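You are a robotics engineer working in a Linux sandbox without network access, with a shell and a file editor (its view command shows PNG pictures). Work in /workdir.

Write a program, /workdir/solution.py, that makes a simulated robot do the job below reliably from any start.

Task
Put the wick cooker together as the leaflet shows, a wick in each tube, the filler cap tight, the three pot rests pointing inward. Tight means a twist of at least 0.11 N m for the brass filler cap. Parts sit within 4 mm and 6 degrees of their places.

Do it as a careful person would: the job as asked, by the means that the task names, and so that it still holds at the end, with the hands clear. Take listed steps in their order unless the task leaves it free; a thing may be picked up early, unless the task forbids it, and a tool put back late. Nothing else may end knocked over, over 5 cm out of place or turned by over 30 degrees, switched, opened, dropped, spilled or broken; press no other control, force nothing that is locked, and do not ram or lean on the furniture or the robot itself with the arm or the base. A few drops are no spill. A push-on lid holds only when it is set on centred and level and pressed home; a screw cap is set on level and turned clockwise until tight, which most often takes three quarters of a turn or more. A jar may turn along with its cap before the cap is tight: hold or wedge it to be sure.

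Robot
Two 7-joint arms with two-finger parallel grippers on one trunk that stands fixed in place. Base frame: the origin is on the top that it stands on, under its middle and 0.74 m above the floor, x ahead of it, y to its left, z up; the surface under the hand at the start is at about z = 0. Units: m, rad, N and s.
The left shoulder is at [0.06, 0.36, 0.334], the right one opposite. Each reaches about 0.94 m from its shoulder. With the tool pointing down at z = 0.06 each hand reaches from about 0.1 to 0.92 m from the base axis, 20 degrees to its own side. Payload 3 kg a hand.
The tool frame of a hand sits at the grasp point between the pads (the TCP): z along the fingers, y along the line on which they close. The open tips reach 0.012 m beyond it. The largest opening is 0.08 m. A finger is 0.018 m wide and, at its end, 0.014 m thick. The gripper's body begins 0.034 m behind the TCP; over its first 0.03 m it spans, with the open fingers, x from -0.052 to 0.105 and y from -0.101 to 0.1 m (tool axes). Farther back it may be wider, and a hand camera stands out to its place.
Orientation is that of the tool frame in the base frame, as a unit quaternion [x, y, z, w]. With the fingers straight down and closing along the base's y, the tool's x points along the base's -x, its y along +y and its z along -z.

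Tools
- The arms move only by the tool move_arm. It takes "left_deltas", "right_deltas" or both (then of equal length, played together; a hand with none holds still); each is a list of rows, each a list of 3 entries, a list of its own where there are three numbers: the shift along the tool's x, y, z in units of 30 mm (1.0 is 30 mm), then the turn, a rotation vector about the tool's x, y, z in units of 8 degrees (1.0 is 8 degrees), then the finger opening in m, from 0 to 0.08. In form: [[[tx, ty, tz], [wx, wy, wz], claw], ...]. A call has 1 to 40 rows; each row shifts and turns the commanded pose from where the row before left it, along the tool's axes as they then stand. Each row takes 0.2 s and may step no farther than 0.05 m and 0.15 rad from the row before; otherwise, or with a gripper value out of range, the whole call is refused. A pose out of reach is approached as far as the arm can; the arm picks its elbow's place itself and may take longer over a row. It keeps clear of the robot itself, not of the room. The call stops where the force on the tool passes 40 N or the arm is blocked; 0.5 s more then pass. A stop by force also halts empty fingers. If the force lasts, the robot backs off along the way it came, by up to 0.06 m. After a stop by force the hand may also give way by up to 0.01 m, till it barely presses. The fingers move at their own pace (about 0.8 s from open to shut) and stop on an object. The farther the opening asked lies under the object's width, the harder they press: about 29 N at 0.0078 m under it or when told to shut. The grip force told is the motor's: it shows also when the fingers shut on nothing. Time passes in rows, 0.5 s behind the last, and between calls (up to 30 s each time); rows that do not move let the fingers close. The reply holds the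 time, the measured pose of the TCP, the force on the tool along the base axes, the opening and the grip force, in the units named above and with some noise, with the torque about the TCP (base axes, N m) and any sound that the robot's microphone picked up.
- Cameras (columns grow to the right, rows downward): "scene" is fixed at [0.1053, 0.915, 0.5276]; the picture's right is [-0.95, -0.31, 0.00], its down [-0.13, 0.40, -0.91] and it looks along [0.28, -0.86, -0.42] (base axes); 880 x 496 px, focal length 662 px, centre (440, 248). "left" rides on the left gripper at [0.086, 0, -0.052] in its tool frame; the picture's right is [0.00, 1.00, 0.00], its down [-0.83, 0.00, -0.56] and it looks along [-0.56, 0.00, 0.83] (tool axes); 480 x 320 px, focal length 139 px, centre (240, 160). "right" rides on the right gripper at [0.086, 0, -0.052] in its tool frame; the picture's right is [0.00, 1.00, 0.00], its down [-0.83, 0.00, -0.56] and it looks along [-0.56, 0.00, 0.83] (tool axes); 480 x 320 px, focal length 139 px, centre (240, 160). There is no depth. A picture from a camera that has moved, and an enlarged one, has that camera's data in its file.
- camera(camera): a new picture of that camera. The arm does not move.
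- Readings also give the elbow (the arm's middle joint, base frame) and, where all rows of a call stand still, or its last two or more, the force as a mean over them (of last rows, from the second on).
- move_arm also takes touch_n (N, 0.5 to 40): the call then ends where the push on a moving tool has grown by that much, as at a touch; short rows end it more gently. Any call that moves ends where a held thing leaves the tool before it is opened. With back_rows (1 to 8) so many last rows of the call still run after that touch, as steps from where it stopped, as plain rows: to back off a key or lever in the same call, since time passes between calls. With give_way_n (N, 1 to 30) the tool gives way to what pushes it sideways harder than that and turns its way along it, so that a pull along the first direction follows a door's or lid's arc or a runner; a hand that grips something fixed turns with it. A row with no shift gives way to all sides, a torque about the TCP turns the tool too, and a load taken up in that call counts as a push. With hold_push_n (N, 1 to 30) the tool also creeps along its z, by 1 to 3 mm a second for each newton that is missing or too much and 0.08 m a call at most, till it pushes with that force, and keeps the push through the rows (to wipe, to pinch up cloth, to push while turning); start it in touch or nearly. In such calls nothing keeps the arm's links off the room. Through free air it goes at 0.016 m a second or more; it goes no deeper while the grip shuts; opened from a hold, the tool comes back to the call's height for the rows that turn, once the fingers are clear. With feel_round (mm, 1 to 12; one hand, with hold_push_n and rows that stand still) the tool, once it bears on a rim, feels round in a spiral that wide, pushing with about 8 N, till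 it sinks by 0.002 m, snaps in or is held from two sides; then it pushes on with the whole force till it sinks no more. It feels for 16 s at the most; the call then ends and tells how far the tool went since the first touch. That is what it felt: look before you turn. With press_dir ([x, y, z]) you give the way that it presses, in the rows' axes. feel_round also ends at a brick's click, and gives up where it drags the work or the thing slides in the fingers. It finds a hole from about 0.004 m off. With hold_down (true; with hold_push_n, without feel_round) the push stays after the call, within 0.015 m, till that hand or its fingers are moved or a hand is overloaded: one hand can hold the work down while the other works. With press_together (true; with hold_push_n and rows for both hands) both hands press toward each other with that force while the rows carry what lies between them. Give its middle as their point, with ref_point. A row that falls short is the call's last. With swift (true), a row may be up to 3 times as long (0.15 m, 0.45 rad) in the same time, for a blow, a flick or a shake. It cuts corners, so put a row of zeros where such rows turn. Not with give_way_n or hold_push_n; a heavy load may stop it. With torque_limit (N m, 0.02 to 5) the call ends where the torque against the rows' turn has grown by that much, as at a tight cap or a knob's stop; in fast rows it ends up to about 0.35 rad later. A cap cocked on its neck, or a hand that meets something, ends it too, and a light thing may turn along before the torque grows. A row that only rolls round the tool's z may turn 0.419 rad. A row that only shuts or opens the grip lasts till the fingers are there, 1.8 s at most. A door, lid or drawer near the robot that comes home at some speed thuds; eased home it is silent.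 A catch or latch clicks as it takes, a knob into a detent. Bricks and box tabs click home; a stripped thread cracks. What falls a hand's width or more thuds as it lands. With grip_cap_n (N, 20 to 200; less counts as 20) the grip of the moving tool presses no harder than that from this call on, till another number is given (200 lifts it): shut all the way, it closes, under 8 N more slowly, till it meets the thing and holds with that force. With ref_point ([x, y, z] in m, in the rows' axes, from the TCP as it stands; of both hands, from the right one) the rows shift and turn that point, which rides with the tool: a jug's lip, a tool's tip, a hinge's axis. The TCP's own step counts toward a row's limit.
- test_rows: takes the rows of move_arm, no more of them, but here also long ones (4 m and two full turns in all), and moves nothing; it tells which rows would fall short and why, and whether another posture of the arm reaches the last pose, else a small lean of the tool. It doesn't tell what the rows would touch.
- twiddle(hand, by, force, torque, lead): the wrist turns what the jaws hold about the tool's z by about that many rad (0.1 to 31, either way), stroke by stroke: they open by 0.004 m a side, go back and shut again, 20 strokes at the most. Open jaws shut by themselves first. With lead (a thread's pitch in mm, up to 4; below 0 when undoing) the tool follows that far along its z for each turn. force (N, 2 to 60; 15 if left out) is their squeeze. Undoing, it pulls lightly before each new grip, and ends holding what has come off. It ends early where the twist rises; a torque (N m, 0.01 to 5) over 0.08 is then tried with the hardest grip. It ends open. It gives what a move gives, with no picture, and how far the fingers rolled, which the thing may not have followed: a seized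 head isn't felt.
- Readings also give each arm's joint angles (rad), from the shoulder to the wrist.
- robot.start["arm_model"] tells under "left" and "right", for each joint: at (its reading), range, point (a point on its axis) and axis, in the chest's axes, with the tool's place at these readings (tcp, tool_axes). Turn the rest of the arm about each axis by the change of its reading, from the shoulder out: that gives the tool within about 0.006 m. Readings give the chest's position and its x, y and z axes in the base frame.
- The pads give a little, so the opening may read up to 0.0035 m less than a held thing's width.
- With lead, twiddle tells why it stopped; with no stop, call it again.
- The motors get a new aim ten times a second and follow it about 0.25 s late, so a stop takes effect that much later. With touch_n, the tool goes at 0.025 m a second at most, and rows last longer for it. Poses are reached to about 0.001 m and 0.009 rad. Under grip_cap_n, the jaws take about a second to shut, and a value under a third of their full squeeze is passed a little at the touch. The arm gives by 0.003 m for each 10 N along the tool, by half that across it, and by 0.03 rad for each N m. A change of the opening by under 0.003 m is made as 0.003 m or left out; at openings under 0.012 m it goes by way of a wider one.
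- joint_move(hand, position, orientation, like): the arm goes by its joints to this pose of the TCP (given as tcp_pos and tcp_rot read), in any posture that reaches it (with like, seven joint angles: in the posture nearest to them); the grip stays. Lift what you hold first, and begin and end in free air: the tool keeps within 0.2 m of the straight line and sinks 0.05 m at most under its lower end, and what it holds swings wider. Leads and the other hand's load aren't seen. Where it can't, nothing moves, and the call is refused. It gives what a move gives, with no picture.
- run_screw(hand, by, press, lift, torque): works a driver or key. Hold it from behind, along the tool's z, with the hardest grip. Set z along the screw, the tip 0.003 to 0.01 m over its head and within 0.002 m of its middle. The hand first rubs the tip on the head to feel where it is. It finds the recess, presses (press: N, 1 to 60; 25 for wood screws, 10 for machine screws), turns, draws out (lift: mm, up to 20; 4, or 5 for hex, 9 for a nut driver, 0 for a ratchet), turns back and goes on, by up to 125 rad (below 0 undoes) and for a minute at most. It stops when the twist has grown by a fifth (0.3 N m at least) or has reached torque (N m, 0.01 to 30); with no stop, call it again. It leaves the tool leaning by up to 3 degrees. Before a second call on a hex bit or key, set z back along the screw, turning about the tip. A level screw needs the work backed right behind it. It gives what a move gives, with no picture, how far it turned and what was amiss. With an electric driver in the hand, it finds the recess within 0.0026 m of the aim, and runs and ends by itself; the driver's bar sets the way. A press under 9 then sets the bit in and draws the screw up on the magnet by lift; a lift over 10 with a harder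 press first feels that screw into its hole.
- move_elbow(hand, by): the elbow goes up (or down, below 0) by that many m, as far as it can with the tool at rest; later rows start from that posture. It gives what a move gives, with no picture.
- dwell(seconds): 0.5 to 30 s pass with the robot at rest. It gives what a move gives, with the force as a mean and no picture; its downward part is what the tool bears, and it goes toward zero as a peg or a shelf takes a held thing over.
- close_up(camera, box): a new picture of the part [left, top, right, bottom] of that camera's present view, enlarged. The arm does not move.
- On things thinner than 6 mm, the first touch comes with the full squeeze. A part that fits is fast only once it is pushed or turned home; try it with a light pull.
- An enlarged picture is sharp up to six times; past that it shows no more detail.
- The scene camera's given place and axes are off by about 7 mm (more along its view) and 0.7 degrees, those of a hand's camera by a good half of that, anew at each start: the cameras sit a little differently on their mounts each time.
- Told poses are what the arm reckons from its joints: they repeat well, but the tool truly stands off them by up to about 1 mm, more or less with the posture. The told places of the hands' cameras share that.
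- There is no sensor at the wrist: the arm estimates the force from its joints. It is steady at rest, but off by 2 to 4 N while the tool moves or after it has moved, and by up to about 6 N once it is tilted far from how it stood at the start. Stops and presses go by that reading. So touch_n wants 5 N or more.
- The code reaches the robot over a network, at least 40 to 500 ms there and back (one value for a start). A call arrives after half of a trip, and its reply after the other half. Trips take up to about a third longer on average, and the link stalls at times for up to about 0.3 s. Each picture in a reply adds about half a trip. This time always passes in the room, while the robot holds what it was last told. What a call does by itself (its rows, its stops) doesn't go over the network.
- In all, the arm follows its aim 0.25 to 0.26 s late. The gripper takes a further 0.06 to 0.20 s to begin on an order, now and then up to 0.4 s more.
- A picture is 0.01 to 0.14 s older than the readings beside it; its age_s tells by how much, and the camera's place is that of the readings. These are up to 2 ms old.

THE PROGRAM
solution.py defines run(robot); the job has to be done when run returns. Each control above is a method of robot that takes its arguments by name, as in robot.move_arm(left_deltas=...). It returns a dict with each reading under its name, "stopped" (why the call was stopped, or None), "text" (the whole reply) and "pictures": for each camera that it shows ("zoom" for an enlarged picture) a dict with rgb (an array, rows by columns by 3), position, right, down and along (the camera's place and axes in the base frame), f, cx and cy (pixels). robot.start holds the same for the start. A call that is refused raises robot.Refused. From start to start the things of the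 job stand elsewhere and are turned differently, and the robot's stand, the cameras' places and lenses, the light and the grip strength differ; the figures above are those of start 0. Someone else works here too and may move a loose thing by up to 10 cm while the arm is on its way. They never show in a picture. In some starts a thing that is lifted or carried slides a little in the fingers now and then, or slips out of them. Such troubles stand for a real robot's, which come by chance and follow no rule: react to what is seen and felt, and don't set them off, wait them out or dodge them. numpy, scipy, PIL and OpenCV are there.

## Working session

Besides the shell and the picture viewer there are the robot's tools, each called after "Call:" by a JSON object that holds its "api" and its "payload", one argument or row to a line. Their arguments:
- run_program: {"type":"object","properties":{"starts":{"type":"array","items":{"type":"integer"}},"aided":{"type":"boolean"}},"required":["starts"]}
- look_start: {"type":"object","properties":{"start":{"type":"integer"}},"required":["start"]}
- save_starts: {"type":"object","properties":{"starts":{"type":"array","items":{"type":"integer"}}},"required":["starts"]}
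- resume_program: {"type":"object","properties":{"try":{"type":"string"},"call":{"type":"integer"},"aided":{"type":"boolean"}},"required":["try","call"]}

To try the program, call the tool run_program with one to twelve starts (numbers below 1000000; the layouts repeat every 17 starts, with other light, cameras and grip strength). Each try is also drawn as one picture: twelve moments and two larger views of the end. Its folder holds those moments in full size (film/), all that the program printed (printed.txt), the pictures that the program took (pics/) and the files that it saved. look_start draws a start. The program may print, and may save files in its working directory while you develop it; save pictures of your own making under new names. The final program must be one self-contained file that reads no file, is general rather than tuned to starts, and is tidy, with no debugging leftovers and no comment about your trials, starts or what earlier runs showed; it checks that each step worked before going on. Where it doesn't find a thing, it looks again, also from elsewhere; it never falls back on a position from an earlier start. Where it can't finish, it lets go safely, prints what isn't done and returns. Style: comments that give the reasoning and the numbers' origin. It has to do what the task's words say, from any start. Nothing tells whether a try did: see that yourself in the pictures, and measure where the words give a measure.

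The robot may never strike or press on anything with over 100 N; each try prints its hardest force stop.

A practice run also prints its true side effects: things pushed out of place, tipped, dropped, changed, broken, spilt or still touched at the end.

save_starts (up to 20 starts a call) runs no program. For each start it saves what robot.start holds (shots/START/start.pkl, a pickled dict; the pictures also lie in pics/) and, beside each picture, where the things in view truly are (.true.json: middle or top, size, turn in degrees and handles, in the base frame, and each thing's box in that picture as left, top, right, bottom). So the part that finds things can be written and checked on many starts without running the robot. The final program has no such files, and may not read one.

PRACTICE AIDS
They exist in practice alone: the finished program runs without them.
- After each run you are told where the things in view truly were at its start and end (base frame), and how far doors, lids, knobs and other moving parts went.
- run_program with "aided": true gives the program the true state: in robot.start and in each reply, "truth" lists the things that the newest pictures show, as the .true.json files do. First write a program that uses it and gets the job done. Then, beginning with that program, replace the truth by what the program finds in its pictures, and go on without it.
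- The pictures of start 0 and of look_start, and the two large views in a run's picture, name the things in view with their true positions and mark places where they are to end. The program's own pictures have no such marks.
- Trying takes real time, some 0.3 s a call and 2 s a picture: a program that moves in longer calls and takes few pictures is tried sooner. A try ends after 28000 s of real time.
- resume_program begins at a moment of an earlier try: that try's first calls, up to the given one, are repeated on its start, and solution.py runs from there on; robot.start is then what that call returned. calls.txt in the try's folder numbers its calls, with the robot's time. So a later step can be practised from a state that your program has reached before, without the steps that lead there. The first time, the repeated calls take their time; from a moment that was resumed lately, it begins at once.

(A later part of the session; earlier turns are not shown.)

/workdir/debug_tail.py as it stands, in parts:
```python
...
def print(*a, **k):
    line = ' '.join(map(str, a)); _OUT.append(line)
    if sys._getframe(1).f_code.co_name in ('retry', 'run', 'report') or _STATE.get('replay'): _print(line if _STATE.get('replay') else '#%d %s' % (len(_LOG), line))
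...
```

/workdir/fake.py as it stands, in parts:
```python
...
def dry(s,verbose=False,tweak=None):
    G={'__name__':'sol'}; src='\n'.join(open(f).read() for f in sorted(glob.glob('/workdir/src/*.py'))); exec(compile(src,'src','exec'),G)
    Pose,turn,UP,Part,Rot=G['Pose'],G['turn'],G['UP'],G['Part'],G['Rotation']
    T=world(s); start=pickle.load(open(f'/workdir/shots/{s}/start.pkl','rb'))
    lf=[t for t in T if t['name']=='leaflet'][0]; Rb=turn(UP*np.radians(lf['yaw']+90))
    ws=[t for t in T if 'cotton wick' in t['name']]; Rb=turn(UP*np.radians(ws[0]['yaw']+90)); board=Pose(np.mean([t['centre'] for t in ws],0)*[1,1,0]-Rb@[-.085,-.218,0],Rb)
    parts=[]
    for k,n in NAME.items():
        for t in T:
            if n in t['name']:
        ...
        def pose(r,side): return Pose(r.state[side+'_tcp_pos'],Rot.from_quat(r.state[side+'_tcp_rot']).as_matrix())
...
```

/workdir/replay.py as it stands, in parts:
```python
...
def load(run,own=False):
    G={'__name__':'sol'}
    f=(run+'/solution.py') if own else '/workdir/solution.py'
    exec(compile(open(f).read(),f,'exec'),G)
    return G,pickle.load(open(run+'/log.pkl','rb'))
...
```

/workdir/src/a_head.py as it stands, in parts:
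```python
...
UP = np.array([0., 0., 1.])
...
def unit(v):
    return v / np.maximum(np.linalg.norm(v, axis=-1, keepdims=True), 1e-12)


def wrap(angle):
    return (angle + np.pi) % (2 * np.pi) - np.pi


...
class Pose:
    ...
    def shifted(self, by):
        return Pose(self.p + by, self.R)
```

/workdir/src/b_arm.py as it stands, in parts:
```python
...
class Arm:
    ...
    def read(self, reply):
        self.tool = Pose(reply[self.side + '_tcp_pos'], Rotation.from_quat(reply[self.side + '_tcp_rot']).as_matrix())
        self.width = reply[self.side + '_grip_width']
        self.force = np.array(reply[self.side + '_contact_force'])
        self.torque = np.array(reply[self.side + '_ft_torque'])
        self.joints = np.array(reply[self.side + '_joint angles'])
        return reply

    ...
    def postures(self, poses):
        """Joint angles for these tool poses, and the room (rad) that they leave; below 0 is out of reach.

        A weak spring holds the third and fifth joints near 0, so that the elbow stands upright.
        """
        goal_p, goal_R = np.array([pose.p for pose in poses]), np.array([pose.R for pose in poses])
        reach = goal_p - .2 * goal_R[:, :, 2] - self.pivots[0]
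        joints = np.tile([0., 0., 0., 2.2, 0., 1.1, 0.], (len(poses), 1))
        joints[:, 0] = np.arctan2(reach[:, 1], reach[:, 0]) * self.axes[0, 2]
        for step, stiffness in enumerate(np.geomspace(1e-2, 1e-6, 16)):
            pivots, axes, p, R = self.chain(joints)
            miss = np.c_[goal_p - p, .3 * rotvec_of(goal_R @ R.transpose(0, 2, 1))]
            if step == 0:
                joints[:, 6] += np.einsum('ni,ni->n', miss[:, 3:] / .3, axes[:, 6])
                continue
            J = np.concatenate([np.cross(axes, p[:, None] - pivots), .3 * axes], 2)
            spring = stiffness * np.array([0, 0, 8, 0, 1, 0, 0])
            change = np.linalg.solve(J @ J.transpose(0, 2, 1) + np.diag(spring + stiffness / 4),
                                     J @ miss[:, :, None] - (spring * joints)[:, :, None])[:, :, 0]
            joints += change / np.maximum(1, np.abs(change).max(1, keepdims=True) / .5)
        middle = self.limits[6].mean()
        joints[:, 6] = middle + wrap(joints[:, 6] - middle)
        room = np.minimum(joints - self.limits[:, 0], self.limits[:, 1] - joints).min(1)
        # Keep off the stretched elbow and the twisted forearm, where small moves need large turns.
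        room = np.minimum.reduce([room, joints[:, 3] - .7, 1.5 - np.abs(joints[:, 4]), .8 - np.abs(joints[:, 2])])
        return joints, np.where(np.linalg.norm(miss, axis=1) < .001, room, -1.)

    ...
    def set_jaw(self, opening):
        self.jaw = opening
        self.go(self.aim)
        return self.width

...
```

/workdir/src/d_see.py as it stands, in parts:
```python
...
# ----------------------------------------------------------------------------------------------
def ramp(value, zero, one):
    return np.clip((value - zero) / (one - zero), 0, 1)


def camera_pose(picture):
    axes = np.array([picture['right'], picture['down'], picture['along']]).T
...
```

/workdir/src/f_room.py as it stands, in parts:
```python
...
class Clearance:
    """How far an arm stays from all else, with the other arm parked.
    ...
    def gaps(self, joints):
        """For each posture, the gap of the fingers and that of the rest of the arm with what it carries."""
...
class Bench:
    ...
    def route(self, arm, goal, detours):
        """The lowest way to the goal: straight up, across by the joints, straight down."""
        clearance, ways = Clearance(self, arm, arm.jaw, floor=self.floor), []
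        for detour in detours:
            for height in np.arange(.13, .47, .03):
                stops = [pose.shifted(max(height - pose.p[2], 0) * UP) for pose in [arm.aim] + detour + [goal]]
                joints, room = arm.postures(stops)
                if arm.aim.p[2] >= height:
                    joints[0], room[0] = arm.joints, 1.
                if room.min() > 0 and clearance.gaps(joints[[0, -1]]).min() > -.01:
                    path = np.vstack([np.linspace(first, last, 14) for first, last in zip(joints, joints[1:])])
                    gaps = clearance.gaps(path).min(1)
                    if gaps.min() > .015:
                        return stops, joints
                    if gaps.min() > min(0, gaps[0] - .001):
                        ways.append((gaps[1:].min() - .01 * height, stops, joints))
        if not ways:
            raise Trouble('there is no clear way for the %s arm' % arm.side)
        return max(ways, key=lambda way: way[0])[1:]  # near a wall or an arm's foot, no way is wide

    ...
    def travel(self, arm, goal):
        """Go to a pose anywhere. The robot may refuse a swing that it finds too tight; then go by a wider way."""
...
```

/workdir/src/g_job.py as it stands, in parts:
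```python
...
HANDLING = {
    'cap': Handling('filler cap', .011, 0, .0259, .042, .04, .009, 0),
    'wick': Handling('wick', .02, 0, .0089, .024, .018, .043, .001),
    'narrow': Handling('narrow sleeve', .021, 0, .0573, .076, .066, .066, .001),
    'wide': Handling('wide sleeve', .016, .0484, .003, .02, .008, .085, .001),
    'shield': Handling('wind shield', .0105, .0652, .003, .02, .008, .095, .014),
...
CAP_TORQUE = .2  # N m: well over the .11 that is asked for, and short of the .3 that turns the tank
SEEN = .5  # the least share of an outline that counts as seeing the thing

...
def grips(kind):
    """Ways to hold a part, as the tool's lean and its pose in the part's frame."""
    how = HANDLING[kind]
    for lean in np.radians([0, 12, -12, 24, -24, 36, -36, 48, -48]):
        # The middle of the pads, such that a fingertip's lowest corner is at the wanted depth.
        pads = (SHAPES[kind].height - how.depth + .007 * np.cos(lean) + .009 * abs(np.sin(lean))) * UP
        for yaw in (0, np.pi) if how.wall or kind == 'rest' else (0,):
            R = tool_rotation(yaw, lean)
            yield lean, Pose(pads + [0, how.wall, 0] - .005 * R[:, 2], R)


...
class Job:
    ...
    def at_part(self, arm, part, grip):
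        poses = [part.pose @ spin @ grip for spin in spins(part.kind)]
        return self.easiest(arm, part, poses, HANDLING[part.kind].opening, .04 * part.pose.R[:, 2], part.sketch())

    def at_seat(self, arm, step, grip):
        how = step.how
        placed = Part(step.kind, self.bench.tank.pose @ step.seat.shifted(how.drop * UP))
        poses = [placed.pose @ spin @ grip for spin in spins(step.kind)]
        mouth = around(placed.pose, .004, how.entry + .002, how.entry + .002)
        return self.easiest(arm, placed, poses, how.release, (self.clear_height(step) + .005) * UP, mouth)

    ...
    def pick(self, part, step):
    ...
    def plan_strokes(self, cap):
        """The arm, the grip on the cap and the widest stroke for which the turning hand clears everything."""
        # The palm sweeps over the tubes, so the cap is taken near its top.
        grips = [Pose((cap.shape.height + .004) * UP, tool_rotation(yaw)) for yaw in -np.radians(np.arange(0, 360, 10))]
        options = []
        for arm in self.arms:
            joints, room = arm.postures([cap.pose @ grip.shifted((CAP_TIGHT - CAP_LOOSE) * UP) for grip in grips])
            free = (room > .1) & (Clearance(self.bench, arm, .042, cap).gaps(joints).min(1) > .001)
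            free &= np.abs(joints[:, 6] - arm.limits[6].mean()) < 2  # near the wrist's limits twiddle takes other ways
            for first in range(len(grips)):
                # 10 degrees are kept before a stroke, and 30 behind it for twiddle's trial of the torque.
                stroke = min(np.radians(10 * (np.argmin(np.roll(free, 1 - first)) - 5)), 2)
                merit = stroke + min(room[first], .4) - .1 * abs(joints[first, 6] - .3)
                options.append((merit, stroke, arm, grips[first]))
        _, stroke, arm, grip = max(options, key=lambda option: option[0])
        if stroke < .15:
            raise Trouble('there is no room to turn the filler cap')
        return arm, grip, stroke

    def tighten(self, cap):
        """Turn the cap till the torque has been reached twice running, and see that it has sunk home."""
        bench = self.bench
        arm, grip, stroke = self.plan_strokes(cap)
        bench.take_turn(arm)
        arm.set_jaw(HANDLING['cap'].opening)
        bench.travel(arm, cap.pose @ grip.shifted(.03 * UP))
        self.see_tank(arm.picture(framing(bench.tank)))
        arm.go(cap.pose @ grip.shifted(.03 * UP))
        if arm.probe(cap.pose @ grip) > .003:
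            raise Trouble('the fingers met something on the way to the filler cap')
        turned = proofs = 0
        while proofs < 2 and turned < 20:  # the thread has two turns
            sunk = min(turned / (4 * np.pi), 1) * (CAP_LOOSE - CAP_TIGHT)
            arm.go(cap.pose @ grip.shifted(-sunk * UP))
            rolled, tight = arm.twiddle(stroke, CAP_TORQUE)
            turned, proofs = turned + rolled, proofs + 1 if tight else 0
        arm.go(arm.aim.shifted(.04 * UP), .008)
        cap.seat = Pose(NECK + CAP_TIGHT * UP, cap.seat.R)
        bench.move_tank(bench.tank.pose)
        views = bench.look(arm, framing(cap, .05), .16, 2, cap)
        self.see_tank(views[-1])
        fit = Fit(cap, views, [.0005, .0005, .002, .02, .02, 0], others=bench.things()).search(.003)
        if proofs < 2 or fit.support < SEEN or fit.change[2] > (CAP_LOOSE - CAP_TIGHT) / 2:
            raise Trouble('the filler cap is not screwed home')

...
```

```bash
cd /workdir && python - <<'E'
p='/workdir/src/b_arm.py'; s=open(p).read()
s=s.replace('''        A weak spring holds the third and fifth joints near 0, so that the elbow stands upright.
        """''','''        A weak spring holds the third and fifth joints near 0, so that the elbow stands upright; only
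        where the forearm would pass the trunk's mast, at the origin, is the elbow swung away from it.
        """''')
s=s.replace('''        joints[:, 0] = np.arctan2(reach[:, 1], reach[:, 0]) * self.axes[0, 2]
''','''        joints[:, 0] = np.arctan2(reach[:, 1], reach[:, 0])
        way, mast = unit(reach * [1, 1, 0]), -self.pivots[0] * [1, 1, 0]
        aside = np.cross(way, mast)[:, 2]
        relaxed = np.zeros_like(joints)
        relaxed[:, 2] = .7 * np.sign(aside) * ramp(np.abs(aside), .18, .1) * (way @ mast > 0)
''')
s=s.replace("J @ miss[:, :, None] - (spring * joints)[:, :, None]","J @ miss[:, :, None] + (spring * (relaxed - joints))[:, :, None]")
s=s.replace("1.5 - np.abs(joints[:, 4]), .8 - np.abs(joints[:, 2])","1.5 - np.abs(joints[:, 4]), 1.2 - np.abs(joints[:, 2])")
open(p,'w').write(s)
p='/workdir/src/d_see.py'; s=open(p).read()
r='''def ramp(value, zero, one):
    return np.clip((value - zero) / (one - zero), 0, 1)


'''
s=s.replace(r,''); open(p,'w').write(s)
p='/workdir/src/a_head.py'; s=open(p).read()
s=s.replace('def wrap(angle):',r+'def wrap(angle):'); open(p,'w').write(s)
p='/workdir/src/f_room.py'; s=open(p).read()
s=s.replace("clearance.gaps(joints[[0, -1]]).min() > -.01","clearance.gaps(joints[-1:]).min() > -.01"); open(p,'w').write(s)
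p='/workdir/src/g_job.py'; s=open(p).read()
s=s.replace("Clearance(self.bench, arm, .042, cap)","Clearance(self.bench, arm, CAP_JAWS, cap)")
s=s.replace("arm.set_jaw(HANDLING['cap'].opening)\n        bench.travel(arm, cap.pose @ grip.shifted(.03 * UP))","arm.set_jaw(CAP_JAWS)\n        bench.travel(arm, cap.pose @ grip.shifted(.03 * UP))")
s=s.replace("SEEN = .5 ","CAP_JAWS = .034  # opened wider, the fingers would graze the tubes as they go round the cap\nSEEN = .5 ")
open(p,'w').write(s)
E
cat > t7.py <<'E'
import fake,numpy as np,sys
np.set_printoptions(suppress=True,linewidth=200,precision=3)
def tweak(G,board,parts):
    B=G['Bench']; route=B.route; UP=G['UP']
    def r(b,arm,goal,det):
        try: return route(b,arm,goal,det)
        except G['Trouble']:
            print(arm.side,'from',arm.aim.p,arm.joints,'to',goal.p,'load',arm.load and arm.load.kind,sys._getframe(2).f_code.co_name)
            C=G['Clearance'](b,arm,arm.jaw,floor=b.floor)
            for h in np.arange(.13,.47,.08):
                stops=[p.shifted(max(h-p.p[2],0)*UP) for p in (arm.aim,goal)]; j,room=arm.postures(stops)
                print('%.2f'%h,room,j[1],C.gaps(np.linspace(*j,14)).min(1))
            raise
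    B.route=r
for s in sys.argv[1:]: fake.dry(int(s),tweak=tweak)
E
export OMP_NUM_THREADS=1; (python t7.py 3 4 10 > v/o1.txt 2>&1 & python t7.py 12 14 15 > v/o2.txt 2>&1; wait); cat v/o1.txt v/o2.txt | uniq | cut -c1-220 | head -70
```

```text
The cooker is put together.
3 ca:r12 tw:l2.0 wi:l0 wi:l12 wi:l0 wi:l12 wi:l12 wi:l24 na:r36 wi:r0 sh:r0 sp:l12 re:r0 re:r0 re:l0 calls 293 pics 118 27s
The cooker is put together.
4 ca:r36 tw:l2.0 wi:l0 wi:l12 wi:l0 wi:l12 wi:l12 wi:l24 na:r24 wi:r12 sh:l0 sp:l24 re:r0 re:r0 re:l0 calls 292 pics 117 26s
The cooker is put together.
10 ca:r24 tw:l2.0 wi:l0 wi:l12 wi:l0 wi:l12 wi:l12 wi:l24 na:r12 wi:r0 sh:l0 sp:l24 re:r0 re:r0 re:l0 calls 292 pics 118 27s
Trying again: the narrow sleeve cannot be reached.
Not done: the narrow sleeve cannot be reached.
12 ca:l12 tw:l1.0 wi:l12 wi:l24 wi:l12 wi:l24 wi:l24 wi:l36 calls 158 pics 68 16s
Trying again: the narrow sleeve cannot be reached.
Not done: the narrow sleeve cannot be reached.
14 ca:r0 tw:l2.0 wi:l0 wi:l12 wi:l0 wi:l12 wi:l12 wi:l24 calls 167 pics 70 20s
Trying again: there is no room to turn the filler cap.
Not done: there is no room to turn the filler cap.
15 ca:r48 calls 57 pics 30 4s
```

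View /workdir/start0/pics/000_scene.png

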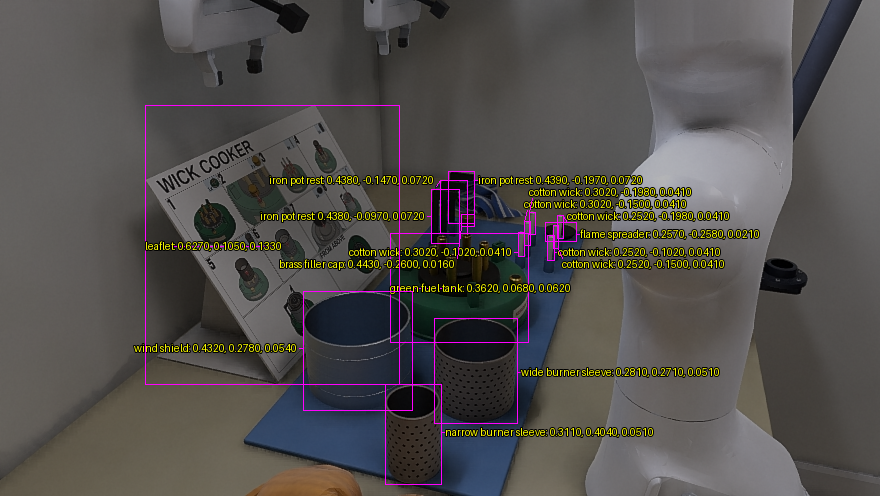

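```bash
cd /workdir && cat > t15.py <<'E'
"""python t15.py S kind : plan table"""
import fake,numpy as np,sys
np.set_printoptions(suppress=True,linewidth=200,precision=3)
kind=sys.argv[2]; skip=[int(sys.argv[3]) if len(sys.argv)>3 else 0]
def tweak(G,board,parts):
    J=G['Job']; pick=J.pick
    def p(j,part,step):
        if part.kind==kind:
            skip[0]-=1
            if skip[0]<0:
                print(part.pose.p)
                for lean,grip in G['grips'](kind):
                    for arm in j.arms:
                        poses=[part.pose@s@grip for s in G['spins'](kind)]
                        q,room=arm.postures(poses); g=G['Clearance'](j.bench,arm,step.how.opening,part).gaps(q)
                        i=np.argmax(np.minimum(room/20,g[:,1]))
                        print('%4.0f'%np.degrees(lean),arm.side[0],'%.2f %.2f'%(j.at_part(arm,part,grip)[1],j.at_seat(arm,step,grip)[1]),'best',i,'room %.2f'%room[i],g[i],q[i])
                sys.exit()
        return pick(j,part,step)
    J.pick=p
fake.dry(int(sys.argv[1]),tweak=tweak)
E
export OMP_NUM_THREADS=1; python t15.py 4 wick 5 > v/o1.txt & python t15.py 14 narrow > v/o2.txt; wait; cat v/o1.txt v/o2.txt; python t15.py 12 narrow
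```

```text
[ 0.252 -0.248  0.008]
   0 r inf 0.51 best 6 room -0.20 [ 0.018 -0.067] [ 0.53  -0.101 -0.     3.239  0.     0.004  0.529]
   0 l inf 0.60 best 6 room 0.88 [0.018 0.015] [ 1.372  0.655 -0.11   1.862  0.114  0.631  1.192]
  12 r inf 0.43 best 3 room -0.12 [ 0.019 -0.029] [ 0.307 -0.088  0.013  3.107 -1.425  0.188 -3.764]
  12 l inf 0.51 best 14 room 0.64 [0.018 0.02 ] [ 1.32   0.735 -0.075  1.66   0.115  0.956 -3.006]
 -12 r inf 0.39 best 15 room -0.07 [ 0.019 -0.029] [ 0.307 -0.088  0.013  3.107 -1.425  0.188 -0.622]
 -12 l inf 0.48 best 2 room 0.96 [0.018 0.02 ] [ 1.32   0.735 -0.075  1.66   0.115  0.956  0.136]
  24 r inf 0.62 best 14 room -0.05 [ 0.018 -0.026] [ 0.487 -0.108 -0.017  3.09   1.179  0.453 -2.77 ]
  24 l 0.19 0.69 best 20 room 0.86 [0.018 0.029] [ 1.138  0.65   0.067  1.874  0.64   0.658 -1.947]
 -24 r inf 0.38 best 2 room -0.05 [ 0.018 -0.026] [ 0.487 -0.108 -0.017  3.09   1.179  0.453  0.372]
 -24 l 0.20 0.62 best 8 room 0.86 [0.018 0.029] [1.138 0.65  0.067 1.874 0.64  0.658 1.194]
  36 r inf 1.09 best 20 room 0.21 [0.018 0.011] [ 0.528  0.077  0.     2.831  0.003  0.862 -3.14 ]
  36 l 0.25 1.14 best 17 room 0.74 [0.018 0.03 ] [ 1.1    0.871  0.042  1.436  0.453  1.297 -2.497]
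 -36 r inf 0.37 best 8 room 0.21 [0.018 0.011] [0.528 0.077 0.    2.831 0.003 0.862 0.001]
 -36 l 0.21 1.02 best 8 room 0.61 [0.018 0.03 ] [1.079 0.675 0.077 1.845 0.888 0.781 0.963]
  48 r 1.26 1.84 best 16 room 0.22 [0.018 0.009] [ 0.176  0.143  0.012  2.819  0.623  0.978 -2.999]
  48 l 1.16 2.10 best 20 room 0.44 [0.018 0.009] [ 1.016  0.719  0.081  1.806  1.064  0.94  -2.344]
 -48 r 0.53 0.41 best 9 room 0.35 [0.018 0.017] [ 0.624  0.21  -0.004  2.691 -0.138  1.075 -0.045]
 -48 l 0.71 2.10 best 4 room 0.26 [0.018 0.025] [1.094 1.146 0.04  0.962 0.405 1.754 0.523]
[0.096 0.218 0.001]
   0 r inf 0.47 best 9 room 0.58 [ 0.056 -0.024] [ 0.875  0.62   0.621  2.073 -0.607  0.634 -0.53 ]
   0 l inf 0.46 best 11 room -1.00 [ 0.064 -0.125] [ 1.178 -0.486 -0.124  3.488 -0.398  0.149 -1.854]
  12 r inf 0.51 best 7 room 0.62 [ 0.026 -0.002] [ 0.849  0.581  0.578  2.201 -0.635  0.318 -0.004]
  12 l inf 0.50 best 4 room -1.00 [0.042 0.001] [-1.169 -0.733 -0.619  4.378  0.398 -0.733 -0.907]
 -12 r inf 0.49 best 22 room 0.05 [ 0.064 -0.023] [ 0.86   0.589  0.59   2.15  -0.255  0.449  2.025]
 -12 l inf 0.49 best 16 room -1.00 [ 0.036 -0.012] [-1.192 -0.743 -0.624  4.373  0.411 -0.756  2.219]
  24 r inf 0.53 best 4 room -0.02 [0.035 0.009] [ 0.82   0.593  0.618  2.177 -1.524  0.39   1.581]
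  24 l inf 0.52 best 4 room -1.00 [ 0.035 -0.029] [-1.093 -0.955 -0.647  4.489  0.405 -0.955 -0.785]
 -24 r inf 0.51 best 22 room 0.63 [ 0.058 -0.012] [0.963 0.546 0.493 2.173 0.412 0.402 1.442]
 -24 l inf 0.50 best 16 room -1.00 [ 0.034 -0.029] [-1.095 -0.955 -0.647  4.489  0.404 -0.954 -3.927]
  36 r inf 0.67 best 9 room 0.29 [ 0.035 -0.01 ] [ 1.109  0.509  0.368  2.18   1.207  0.382 -2.159]
  36 l inf 0.66 best 7 room -0.03 [ 0.02  -0.022] [ 1.434 -0.129 -0.161  3.067  0.019  0.829 -3.1  ]
 -36 r inf 0.65 best 22 room 0.53 [ 0.051 -0.002] [1.116 0.525 0.307 2.128 0.966 0.565 0.961]
 -36 l inf 0.65 best 19 room -0.03 [ 0.02  -0.022] [ 1.433 -0.128 -0.161  3.067  0.018  0.829  0.041]
  48 r inf 1.33 best 9 room -0.05 [ 0.03  -0.002] [ 1.221  0.505  0.176  2.167  1.55   0.634 -2.477]
  48 l inf 1.32 best 7 room 0.11 [ 0.017 -0.01 ] [ 1.425  0.044 -0.143  2.922  0.057  1.014 -3.136]
 -48 r inf 0.86 best 21 room -0.05 [ 0.03  -0.002] [1.221 0.505 0.176 2.167 1.55  0.634 0.664]
 -48 l inf 0.86 best 19 room 0.12 [ 0.017 -0.01 ] [ 1.425  0.044 -0.143  2.922  0.057  1.014  0.005]
[0.194 0.389 0.007]
   0 r inf 0.51 best 14 room -1.00 [ 0.04  -0.061] [ 1.295  1.416  0.48   0.409 -0.51   1.572 -2.177]
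   0 l inf 0.52 best 22 room -0.42 [ 0.048 -0.118] [-0.329 -0.598 -0.087  3.459  0.395  0.385 -1.297]
  12 r inf 0.53 best 10 room -0.12 [ 0.045 -0.029] [ 1.237  1.329  0.369  0.575 -0.209  1.402 -1.194]
  12 l inf 0.55 best 15 room -0.27 [ 0.054 -0.1  ] [-0.439 -0.415 -0.046  3.305  0.414  0.592 -3.234]
 -12 r inf 0.52 best 22 room -0.12 [ 0.045 -0.029] [ 1.237  1.329  0.369  0.576 -0.209  1.401  1.948]
 -12 l inf 0.52 best 3 room -0.27 [ 0.054 -0.1  ] [-0.44  -0.415 -0.046  3.305  0.414  0.592 -0.093]
  24 r inf 0.56 best 10 room 0.17 [ 0.042 -0.016] [ 1.188  1.177  0.263  0.873  0.111  1.195 -1.323]
  24 l inf 0.56 best 15 room -0.12 [ 0.054 -0.05 ] [-0.531 -0.233 -0.017  3.157  0.365  0.78  -3.269]
 -24 r inf 0.52 best 22 room 0.17 [ 0.042 -0.016] [1.189 1.176 0.263 0.873 0.111 1.195 1.818]
 -24 l inf 0.53 best 3 room -0.12 [ 0.054 -0.05 ] [-0.531 -0.232 -0.017  3.157  0.364  0.78  -0.128]
  36 r inf 0.70 best 10 room 0.29 [ 0.039 -0.007] [ 1.189  1.122  0.167  0.993  0.442  1.117 -1.508]
  36 l inf 0.69 best 12 room -0.03 [ 0.049 -0.02 ] [-0.306 -0.14   0.001  3.065 -0.021  0.871 -3.497]
 -36 r inf 0.66 best 22 room 0.29 [ 0.039 -0.007] [1.19  1.121 0.167 0.993 0.442 1.117 1.634]
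 -36 l inf 0.66 best 0 room -0.03 [ 0.049 -0.02 ] [-0.307 -0.14   0.001  3.065 -0.021  0.871 -0.356]
  48 r inf 1.34 best 10 room 0.35 [0.035 0.003] [ 1.195  1.108  0.088  1.051  0.758  1.12  -1.695]
  48 l inf 1.33 best 15 room 0.17 [0.055 0.01 ] [-0.615  0.125  0.005  2.871  0.262  1.132 -3.275]
 -48 r inf 0.86 best 22 room 0.35 [0.035 0.003] [1.196 1.108 0.088 1.052 0.758 1.12  1.446]
 -48 l inf 0.87 best 3 room 0.17 [0.055 0.01 ] [-0.615  0.125  0.005  2.871  0.262  1.132 -0.134]
```

```bash
cd /workdir && sed -i "s/                        i=np.argmax(np.minimum(room\/20,g\[:,1\]))/                        q2,room2=arm.postures([x.shifted([0,0,.04]) for x in poses]); g2=G['Clearance'](j.bench,arm,step.how.opening,part).gaps(q2)\n                        i=np.argmax(np.minimum(room\/20,g[:,1]))/; s/g\[i\],q\[i\])/g[i],q[i],'%.2f'%room2[i],g2[i])/" t15.py && export OMP_NUM_THREADS=1; python t15.py 4 wick 5 | head -8 > v/o1.txt & python t15.py 12 narrow | tail -4; wait; cat v/o1.txt
```

```text
  48 r inf 1.34 best 10 room 0.35 [0.035 0.003] [ 1.195  1.108  0.088  1.051  0.758  1.12  -1.695] 0.39 [0.058 0.003]
  48 l inf 1.33 best 15 room 0.17 [0.055 0.01 ] [-0.615  0.125  0.005  2.871  0.262  1.132 -3.275] 0.14 [ 0.077 -0.017]
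 -48 r inf 0.86 best 22 room 0.35 [0.035 0.003] [1.196 1.108 0.088 1.052 0.758 1.12  1.446] 0.39 [0.058 0.003]
 -48 l inf 0.87 best 3 room 0.17 [0.055 0.01 ] [-0.615  0.125  0.005  2.871  0.262  1.132 -0.134] 0.14 [ 0.077 -0.017]
[ 0.252 -0.248  0.008]
   0 r inf 0.51 best 6 room -0.20 [ 0.018 -0.067] [ 0.53  -0.101 -0.     3.239  0.     0.004  0.529] -0.24 [ 0.086 -0.094]
   0 l inf 0.60 best 6 room 0.88 [0.018 0.015] [ 1.372  0.655 -0.11   1.862  0.114  0.631  1.192] -2.42 [ 0.058 -0.002]
  12 r inf 0.43 best 3 room -0.12 [ 0.019 -0.029] [ 0.307 -0.088  0.013  3.107 -1.425  0.188 -3.764] -0.24 [ 0.086 -0.094]
  12 l inf 0.51 best 14 room 0.64 [0.018 0.02 ] [ 1.32   0.735 -0.075  1.66   0.115  0.956 -3.006] -2.57 [0.058 0.02 ]
 -12 r inf 0.39 best 15 room -0.07 [ 0.019 -0.029] [ 0.307 -0.088  0.013  3.107 -1.425  0.188 -0.622] -0.24 [ 0.086 -0.094]
 -12 l inf 0.48 best 2 room 0.96 [0.018 0.02 ] [ 1.32   0.735 -0.075  1.66   0.115  0.956  0.136] -2.57 [0.058 0.02 ]
  24 r inf 0.62 best 14 room -0.05 [ 0.018 -0.026] [ 0.487 -0.108 -0.017  3.09   1.179  0.453 -2.77 ] -0.14 [ 0.086 -0.065]
```

```bash
cd /workdir && sed -i "s/'%.2f'%room2\[i\],g2\[i\])/'%.2f'%room2[i],g2[i],q2[i])/" t15.py && python t15.py 4 wick 5 | head -4; sed -n '/def postures/,/return joints/p' src/b_arm.py
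```

```text
[ 0.252 -0.248  0.008]
   0 r inf 0.51 best 6 room -0.20 [ 0.018 -0.067] [ 0.53  -0.101 -0.     3.239  0.     0.004  0.529] -0.24 [ 0.086 -0.094] [ 0.529 -0.435 -0.     3.276  0.     0.301  0.529]
   0 l inf 0.60 best 6 room 0.88 [0.018 0.015] [ 1.372  0.655 -0.11   1.862  0.114  0.631  1.192] -2.42 [ 0.058 -0.002] [ 1.202 -4.15  -0.114  5.341  0.103  1.945  1.301]
  12 r inf 0.43 best 3 room -0.12 [ 0.019 -0.029] [ 0.307 -0.088  0.013  3.107 -1.425  0.188 -3.764] -0.24 [ 0.086 -0.094] [ 0.441 -0.449  0.089  3.273 -0.57   0.307  1.851]
    def postures(self, poses):
        """Joint angles for these tool poses, and the room (rad) that they leave; below 0 is out of reach.

        A weak spring holds the third and fifth joints near 0, so that the elbow stands upright; only
        where the forearm would pass the trunk's mast, at the origin, is the elbow swung away from it.
        """
        goal_p, goal_R = np.array([pose.p for pose in poses]), np.array([pose.R for pose in poses])
        reach = goal_p - .2 * goal_R[:, :, 2] - self.pivots[0]
        joints = np.tile([0., 0., 0., 2.2, 0., 1.1, 0.], (len(poses), 1))
        joints[:, 0] = np.arctan2(reach[:, 1], reach[:, 0])
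        way, mast = unit(reach * [1, 1, 0]), -self.pivots[0] * [1, 1, 0]
        aside = np.cross(way, mast)[:, 2]
        relaxed = np.zeros_like(joints)
        relaxed[:, 2] = .7 * np.sign(aside) * ramp(np.abs(aside), .18, .1) * (way @ mast > 0)
        for step, stiffness in enumerate(np.geomspace(1e-2, 1e-6, 16)):
            pivots, axes, p, R = self.chain(joints)
            miss = np.c_[goal_p - p, .3 * rotvec_of(goal_R @ R.transpose(0, 2, 1))]
            if step == 0:
                joints[:, 6] += np.einsum('ni,ni->n', miss[:, 3:] / .3, axes[:, 6])
                continue
            J = np.concatenate([np.cross(axes, p[:, None] - pivots), .3 * axes], 2)
            spring = stiffness * np.array([0, 0, 8, 0, 1, 0, 0])
            change = np.linalg.solve(J @ J.transpose(0, 2, 1) + np.diag(spring + stiffness / 4),
                                     J @ miss[:, :, None] + (spring * (relaxed - joints))[:, :, None])[:, :, 0]
            joints += change / np.maximum(1, np.abs(change).max(1, keepdims=True) / .5)
        middle = self.limits[6].mean()
        joints[:, 6] = middle + wrap(joints[:, 6] - middle)
        room = np.minimum(joints - self.limits[:, 0], self.limits[:, 1] - joints).min(1)
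        # Keep off the stretched elbow and the twisted forearm, where small moves need large turns.
        room = np.minimum.reduce([room, joints[:, 3] - .7, 1.5 - np.abs(joints[:, 4]), 1.2 - np.abs(joints[:, 2])])
        return joints, np.where(np.linalg.norm(miss, axis=1) < .001, room, -1.)
```

```bash
cd /workdir && cat > t16.py <<'E'
import glob,pickle,numpy as np
np.set_printoptions(suppress=True,linewidth=200,precision=3)
src='\n'.join(open(f).read() for f in sorted(glob.glob('/workdir/src/*.py')))
src=src.replace("            joints += change /","            print(joints[0],miss[0],change[0])\n            joints += change /")
G={}; exec(src,G)
class R: start=pickle.load(open('/workdir/shots/4/start.pkl','rb'))
a=G['Arm'](R,'left')
print(a.postures([G['Pose']([.252,-.248,.106],G['tool_rotation'](0))]))
E
python t16.py
```

```text
[-1.265  0.     0.     2.2    0.     1.1   -1.262] [ 0.043 -1.081 -0.166  0.045 -0.014 -0.001] [ 0.792 -2.641 -0.097  3.706  0.124 -1.134  0.617]
[-1.158 -0.356 -0.013  2.7    0.017  0.947 -1.179] [ 0.051 -0.935 -0.126  0.043 -0.012 -0.001] [ 1.145 -2.537 -0.073  2.692  0.119 -0.293  1.004]
[-0.946 -0.827 -0.027  3.2    0.039  0.893 -0.992] [ 0.065 -0.777 -0.068  0.039 -0.009  0.001] [ 2.083 -3.567 -0.041  1.913  0.125  1.446  2.084]
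[-0.654 -1.327 -0.032  3.468  0.056  1.095 -0.7  ] [ 0.065 -0.688 -0.033  0.037 -0.007  0.004] [ 3.185 -6.4   -0.058  1.617  0.039  4.496  3.581]
[-0.405 -1.827 -0.037  3.594  0.059  1.447 -0.42 ] [ 0.056 -0.644 -0.022  0.035 -0.009  0.005] [ 3.83  -3.278 -0.127  0.642  0.095  2.505  4.114]
[ 0.061 -2.226 -0.052  3.672  0.071  1.751  0.08 ] [ 0.048 -0.57  -0.02   0.032 -0.019  0.008] [ 3.431 -2.408 -0.148  0.629  0.075  1.293  3.756]
[ 0.518 -2.546 -0.072  3.756  0.081  1.923  0.58 ] [ 0.06  -0.49  -0.021  0.031 -0.016  0.008] [ 1.847 -5.023 -0.127  1.432  0.2    3.318  2.509]
[ 0.701 -3.046 -0.085  3.899  0.101  2.253  0.829] [ 0.055 -0.438 -0.034  0.026 -0.011  0.006] [ 1.216 -1.983 -0.08   1.202  0.094  0.687  1.453]
[ 1.008 -3.546 -0.105  4.202  0.125  2.427  1.196] [ 0.066 -0.317 -0.058  0.02  -0.004  0.002] [ 0.325 -0.513 -0.023  0.966 -0.058 -0.412  0.253]
[ 1.176 -3.812 -0.117  4.702  0.094  2.213  1.326] [ 0.057 -0.155 -0.03   0.01   0.002  0.   ] [ 0.014 -0.3    0.003  0.567  0.013 -0.234 -0.021]
[ 1.188 -4.077 -0.115  5.202  0.105  2.007  1.308] [ 0.008 -0.031 -0.006  0.002 -0.001 -0.002] [ 0.013 -0.07   0.001  0.134 -0.002 -0.059 -0.006]
[ 1.202 -4.147 -0.114  5.336  0.104  1.948  1.302] [ 0.    -0.001 -0.     0.     0.    -0.   ] [ 0.    -0.003  0.     0.005 -0.    -0.002 -0.001]
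[ 1.202 -4.15  -0.114  5.341  0.103  1.945  1.301] [ 0. -0. -0. -0.  0.  0.] [ 0. -0.  0.  0. -0. -0. -0.]
[ 1.202 -4.15  -0.114  5.341  0.103  1.945  1.301] [ 0. -0.  0. -0.  0.  0.] [ 0. -0.  0.  0.  0.  0. -0.]
[ 1.202 -4.15  -0.114  5.341  0.103  1.945  1.301] [ 0. -0.  0. -0.  0. -0.] [-0. -0.  0.  0.  0.  0. -0.]
(array([[ 1.202, -4.15 , -0.114,  5.341,  0.103,  1.945,  1.301]]), array([-2.422]))
```

```bash
cd /workdir && python - <<'E'
p='/workdir/src/b_arm.py'; s=open(p).read()
s=s.replace("joints[:, 0] = np.arctan2(reach[:, 1], reach[:, 0])\n","joints[:, 0] = np.arctan2(reach[:, 1], reach[:, 0]) * self.axes[0, 2]\n")
s=s.replace(".7 * np.sign(aside) * ramp(np.abs(aside), .18, .1) * (way @ mast > 0)","np.sign(aside * self.axes[2, 2]) * ramp(np.abs(aside), .19, .09) * (way @ mast > 0)")
s=s.replace("1.2 - np.abs(joints[:, 2])","1.5 - np.abs(joints[:, 2])")
open(p,'w').write(s)
E
export OMP_NUM_THREADS=1; (python t7.py 3 4 10 > v/o1.txt 2>&1 & python t7.py 12 14 15 > v/o2.txt 2>&1; wait); cat v/o1.txt v/o2.txt | uniq | cut -c1-220 | head -70
```

```text
The cooker is put together.
3 ca:r12 tw:l2.0 wi:l0 wi:l0 wi:l0 wi:l0 wi:l0 wi:l0 na:r36 wi:r0 sh:r0 sp:l0 re:r0 re:r0 re:l0 calls 292 pics 118 26s
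The cooker is put together.
4 ca:l12 tw:l2.0 wi:l0 wi:l0 wi:l0 wi:l0 wi:l0 wi:l0 na:r24 wi:r12 sh:l0 sp:l0 re:r0 re:r0 re:l0 calls 285 pics 118 26s
The cooker is put together.
10 ca:r24 tw:l2.0 wi:l0 wi:l0 wi:l0 wi:l0 wi:l0 wi:l0 na:r12 wi:r0 sh:l0 sp:l12 re:r0 re:r0 re:l0 calls 290 pics 118 27s
Trying again: the narrow sleeve cannot be reached.
Not done: the narrow sleeve cannot be reached.
12 ca:l12 tw:l1.0 wi:l0 wi:l0 wi:l0 wi:l12 wi:l0 wi:l12 calls 158 pics 70 19s
Trying again: the narrow sleeve cannot be reached.
Not done: the narrow sleeve cannot be reached.
14 ca:r0 tw:l2.0 wi:l0 wi:l0 wi:l0 wi:l0 wi:l0 wi:l0 calls 166 pics 70 19s
The cooker is put together.
15 ca:r48 tw:l2.0 wi:l0 wi:l0 wi:l12 wi:l12 wi:l24 wi:r48 na:r12 wi:r12 sh:l0 sp:r24 re:l24 re:r12 re:r0 calls 291 pics 115 27s
```

```bash
cd /workdir && export OMP_NUM_THREADS=1; python t15.py 14 narrow | awk 'NR==1|| /^ +[0-9]/' > v/o1.txt & python t15.py 12 narrow | awk 'NR==1|| /^ +[0-9]/' ; wait; cat v/o1.txt
```

```text
[0.194 0.389 0.007]
   0 r inf 0.51 best 15 room -1.00 [ 0.046 -0.053] [ 1.217  1.392  0.639  0.523 -0.662  1.55  -2.383] -1.00 [ 0.038 -0.07 ] [ 1.41   1.574  0.632 -0.015 -0.679  1.799 -2.516]
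   0 l inf 0.53 best 22 room -0.42 [ 0.048 -0.118] [-0.329 -0.598 -0.087  3.459  0.395  0.385 -1.297] -0.49 [ 0.057 -0.129] [-0.533 -1.348 -0.025  3.525  0.178  1.077 -1.154]
  12 r inf 0.53 best 10 room -0.13 [ 0.045 -0.029] [ 1.196  1.353  0.508  0.565 -0.348  1.416 -1.164] -0.09 [ 0.057 -0.029] [ 1.183  1.276  0.511  0.609 -0.334  1.451 -1.154]
  12 l inf 0.55 best 15 room -0.27 [ 0.054 -0.1  ] [-0.439 -0.415 -0.046  3.305  0.414  0.592 -3.234] -0.29 [ 0.072 -0.088] [-0.535 -0.768 -0.03   3.326  0.254  0.916 -3.115]
  24 r inf 0.56 best 10 room 0.17 [ 0.042 -0.016] [ 1.13   1.194  0.383  0.874 -0.011  1.192 -1.282] 0.20 [ 0.058 -0.016] [ 1.124  1.125  0.384  0.897  0.001  1.235 -1.269]
  24 l inf 0.56 best 15 room -0.12 [ 0.054 -0.05 ] [-0.531 -0.233 -0.017  3.157  0.365  0.78  -3.269] -0.13 [ 0.073 -0.072] [-0.57  -0.48  -0.019  3.171  0.272  1.005 -3.186]
  36 r inf 0.70 best 10 room 0.30 [ 0.039 -0.007] [ 1.132  1.132  0.271  0.999  0.338  1.099 -1.471] 0.33 [ 0.059 -0.007] [ 1.127  1.059  0.269  1.027  0.344  1.137 -1.45 ]
  36 l inf 0.69 best 12 room -0.03 [ 0.049 -0.02 ] [-0.306 -0.14   0.001  3.065 -0.021  0.871 -3.497] -0.04 [ 0.057 -0.037] [-0.305 -0.347  0.001  3.073 -0.017  1.069 -3.502]
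  48 r inf 1.33 best 10 room 0.36 [0.035 0.003] [ 1.147  1.112  0.172  1.058  0.679  1.095 -1.671] 0.40 [0.058 0.003] [ 1.145  1.035  0.167  1.096  0.68   1.125 -1.644]
  48 l inf 1.34 best 15 room 0.17 [0.055 0.01 ] [-0.615  0.125  0.005  2.871  0.262  1.132 -3.275] 0.14 [ 0.077 -0.017] [-0.621 -0.044 -0.001  2.894  0.238  1.274 -3.24 ]
[0.096 0.218 0.001]
   0 r inf 0.47 best 9 room 0.62 [ 0.056 -0.024] [ 0.64   0.768  0.876  2.043 -0.883  0.762 -0.369] 0.60 [ 0.062 -0.024] [ 0.63   0.654  0.899  2.068 -0.744  0.78  -0.448]
   0 l inf 0.45 best 13 room -0.44 [ 0.064 -0.124] [ 1.538 -0.459  0.197  3.474  0.632  0.147 -1.705] -1.00 [ 0.078 -0.154] [ 1.557 -2.118  0.405  3.692  0.365  1.608 -1.418]
  12 r inf 0.51 best 7 room 0.54 [ 0.026 -0.002] [ 0.613  0.709  0.808  2.162 -0.961  0.443  0.203] 0.66 [ 0.045 -0.002] [ 0.607  0.579  0.836  2.205 -0.75   0.448  0.068]
  12 l inf 0.50 best 4 room -0.31 [ 0.031 -0.106] [ 1.135 -0.479  0.848  3.348  0.788  0.471  2.253] -0.34 [ 0.044 -0.113] [ 1.227 -0.986  0.853  3.378  0.782  0.965  2.258]
  24 r inf 0.53 best 9 room 0.78 [0.043 0.012] [ 0.767  0.603  0.67   2.254  0.083  0.207 -1.211] 0.77 [0.06  0.002] [ 0.769  0.481  0.69   2.269  0.234  0.29  -1.291]
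  24 l inf 0.52 best 5 room -0.18 [ 0.028 -0.066] [ 0.839 -0.395  0.912  3.215  0.446  0.661 -3.662] -0.18 [ 0.043 -0.075] [ 0.934 -0.729  0.897  3.214  0.574  0.992 -3.777]
  36 r inf 0.67 best 8 room 0.45 [0.024 0.   ] [ 0.559  0.756  0.784  2.35  -0.309 -0.129 -0.767] 0.22 [ 0.046 -0.032] [ 0.902  0.454  0.648  2.248  1.284  0.149 -1.993]
  36 l inf 0.66 best 7 room -0.03 [ 0.02  -0.022] [ 1.035 -0.131  0.28   3.066  0.111  0.832 -3.165] -0.04 [ 0.042 -0.036] [ 1.058 -0.346  0.275  3.075  0.152  1.037 -3.196]
  48 r inf 1.34 best 9 room -0.01 [ 0.03  -0.002] [ 1.106  0.519  0.298  2.168  1.513  0.583 -2.475] 0.04 [0.05  0.006] [ 1.116  0.415  0.287  2.209  1.458  0.61  -2.377]
  48 l inf 1.34 best 7 room 0.11 [ 0.017 -0.01 ] [ 1.008  0.045  0.264  2.922  0.034  1.014 -3.118] 0.10 [ 0.037 -0.01 ] [ 1.028 -0.135  0.263  2.937  0.079  1.175 -3.154]
```

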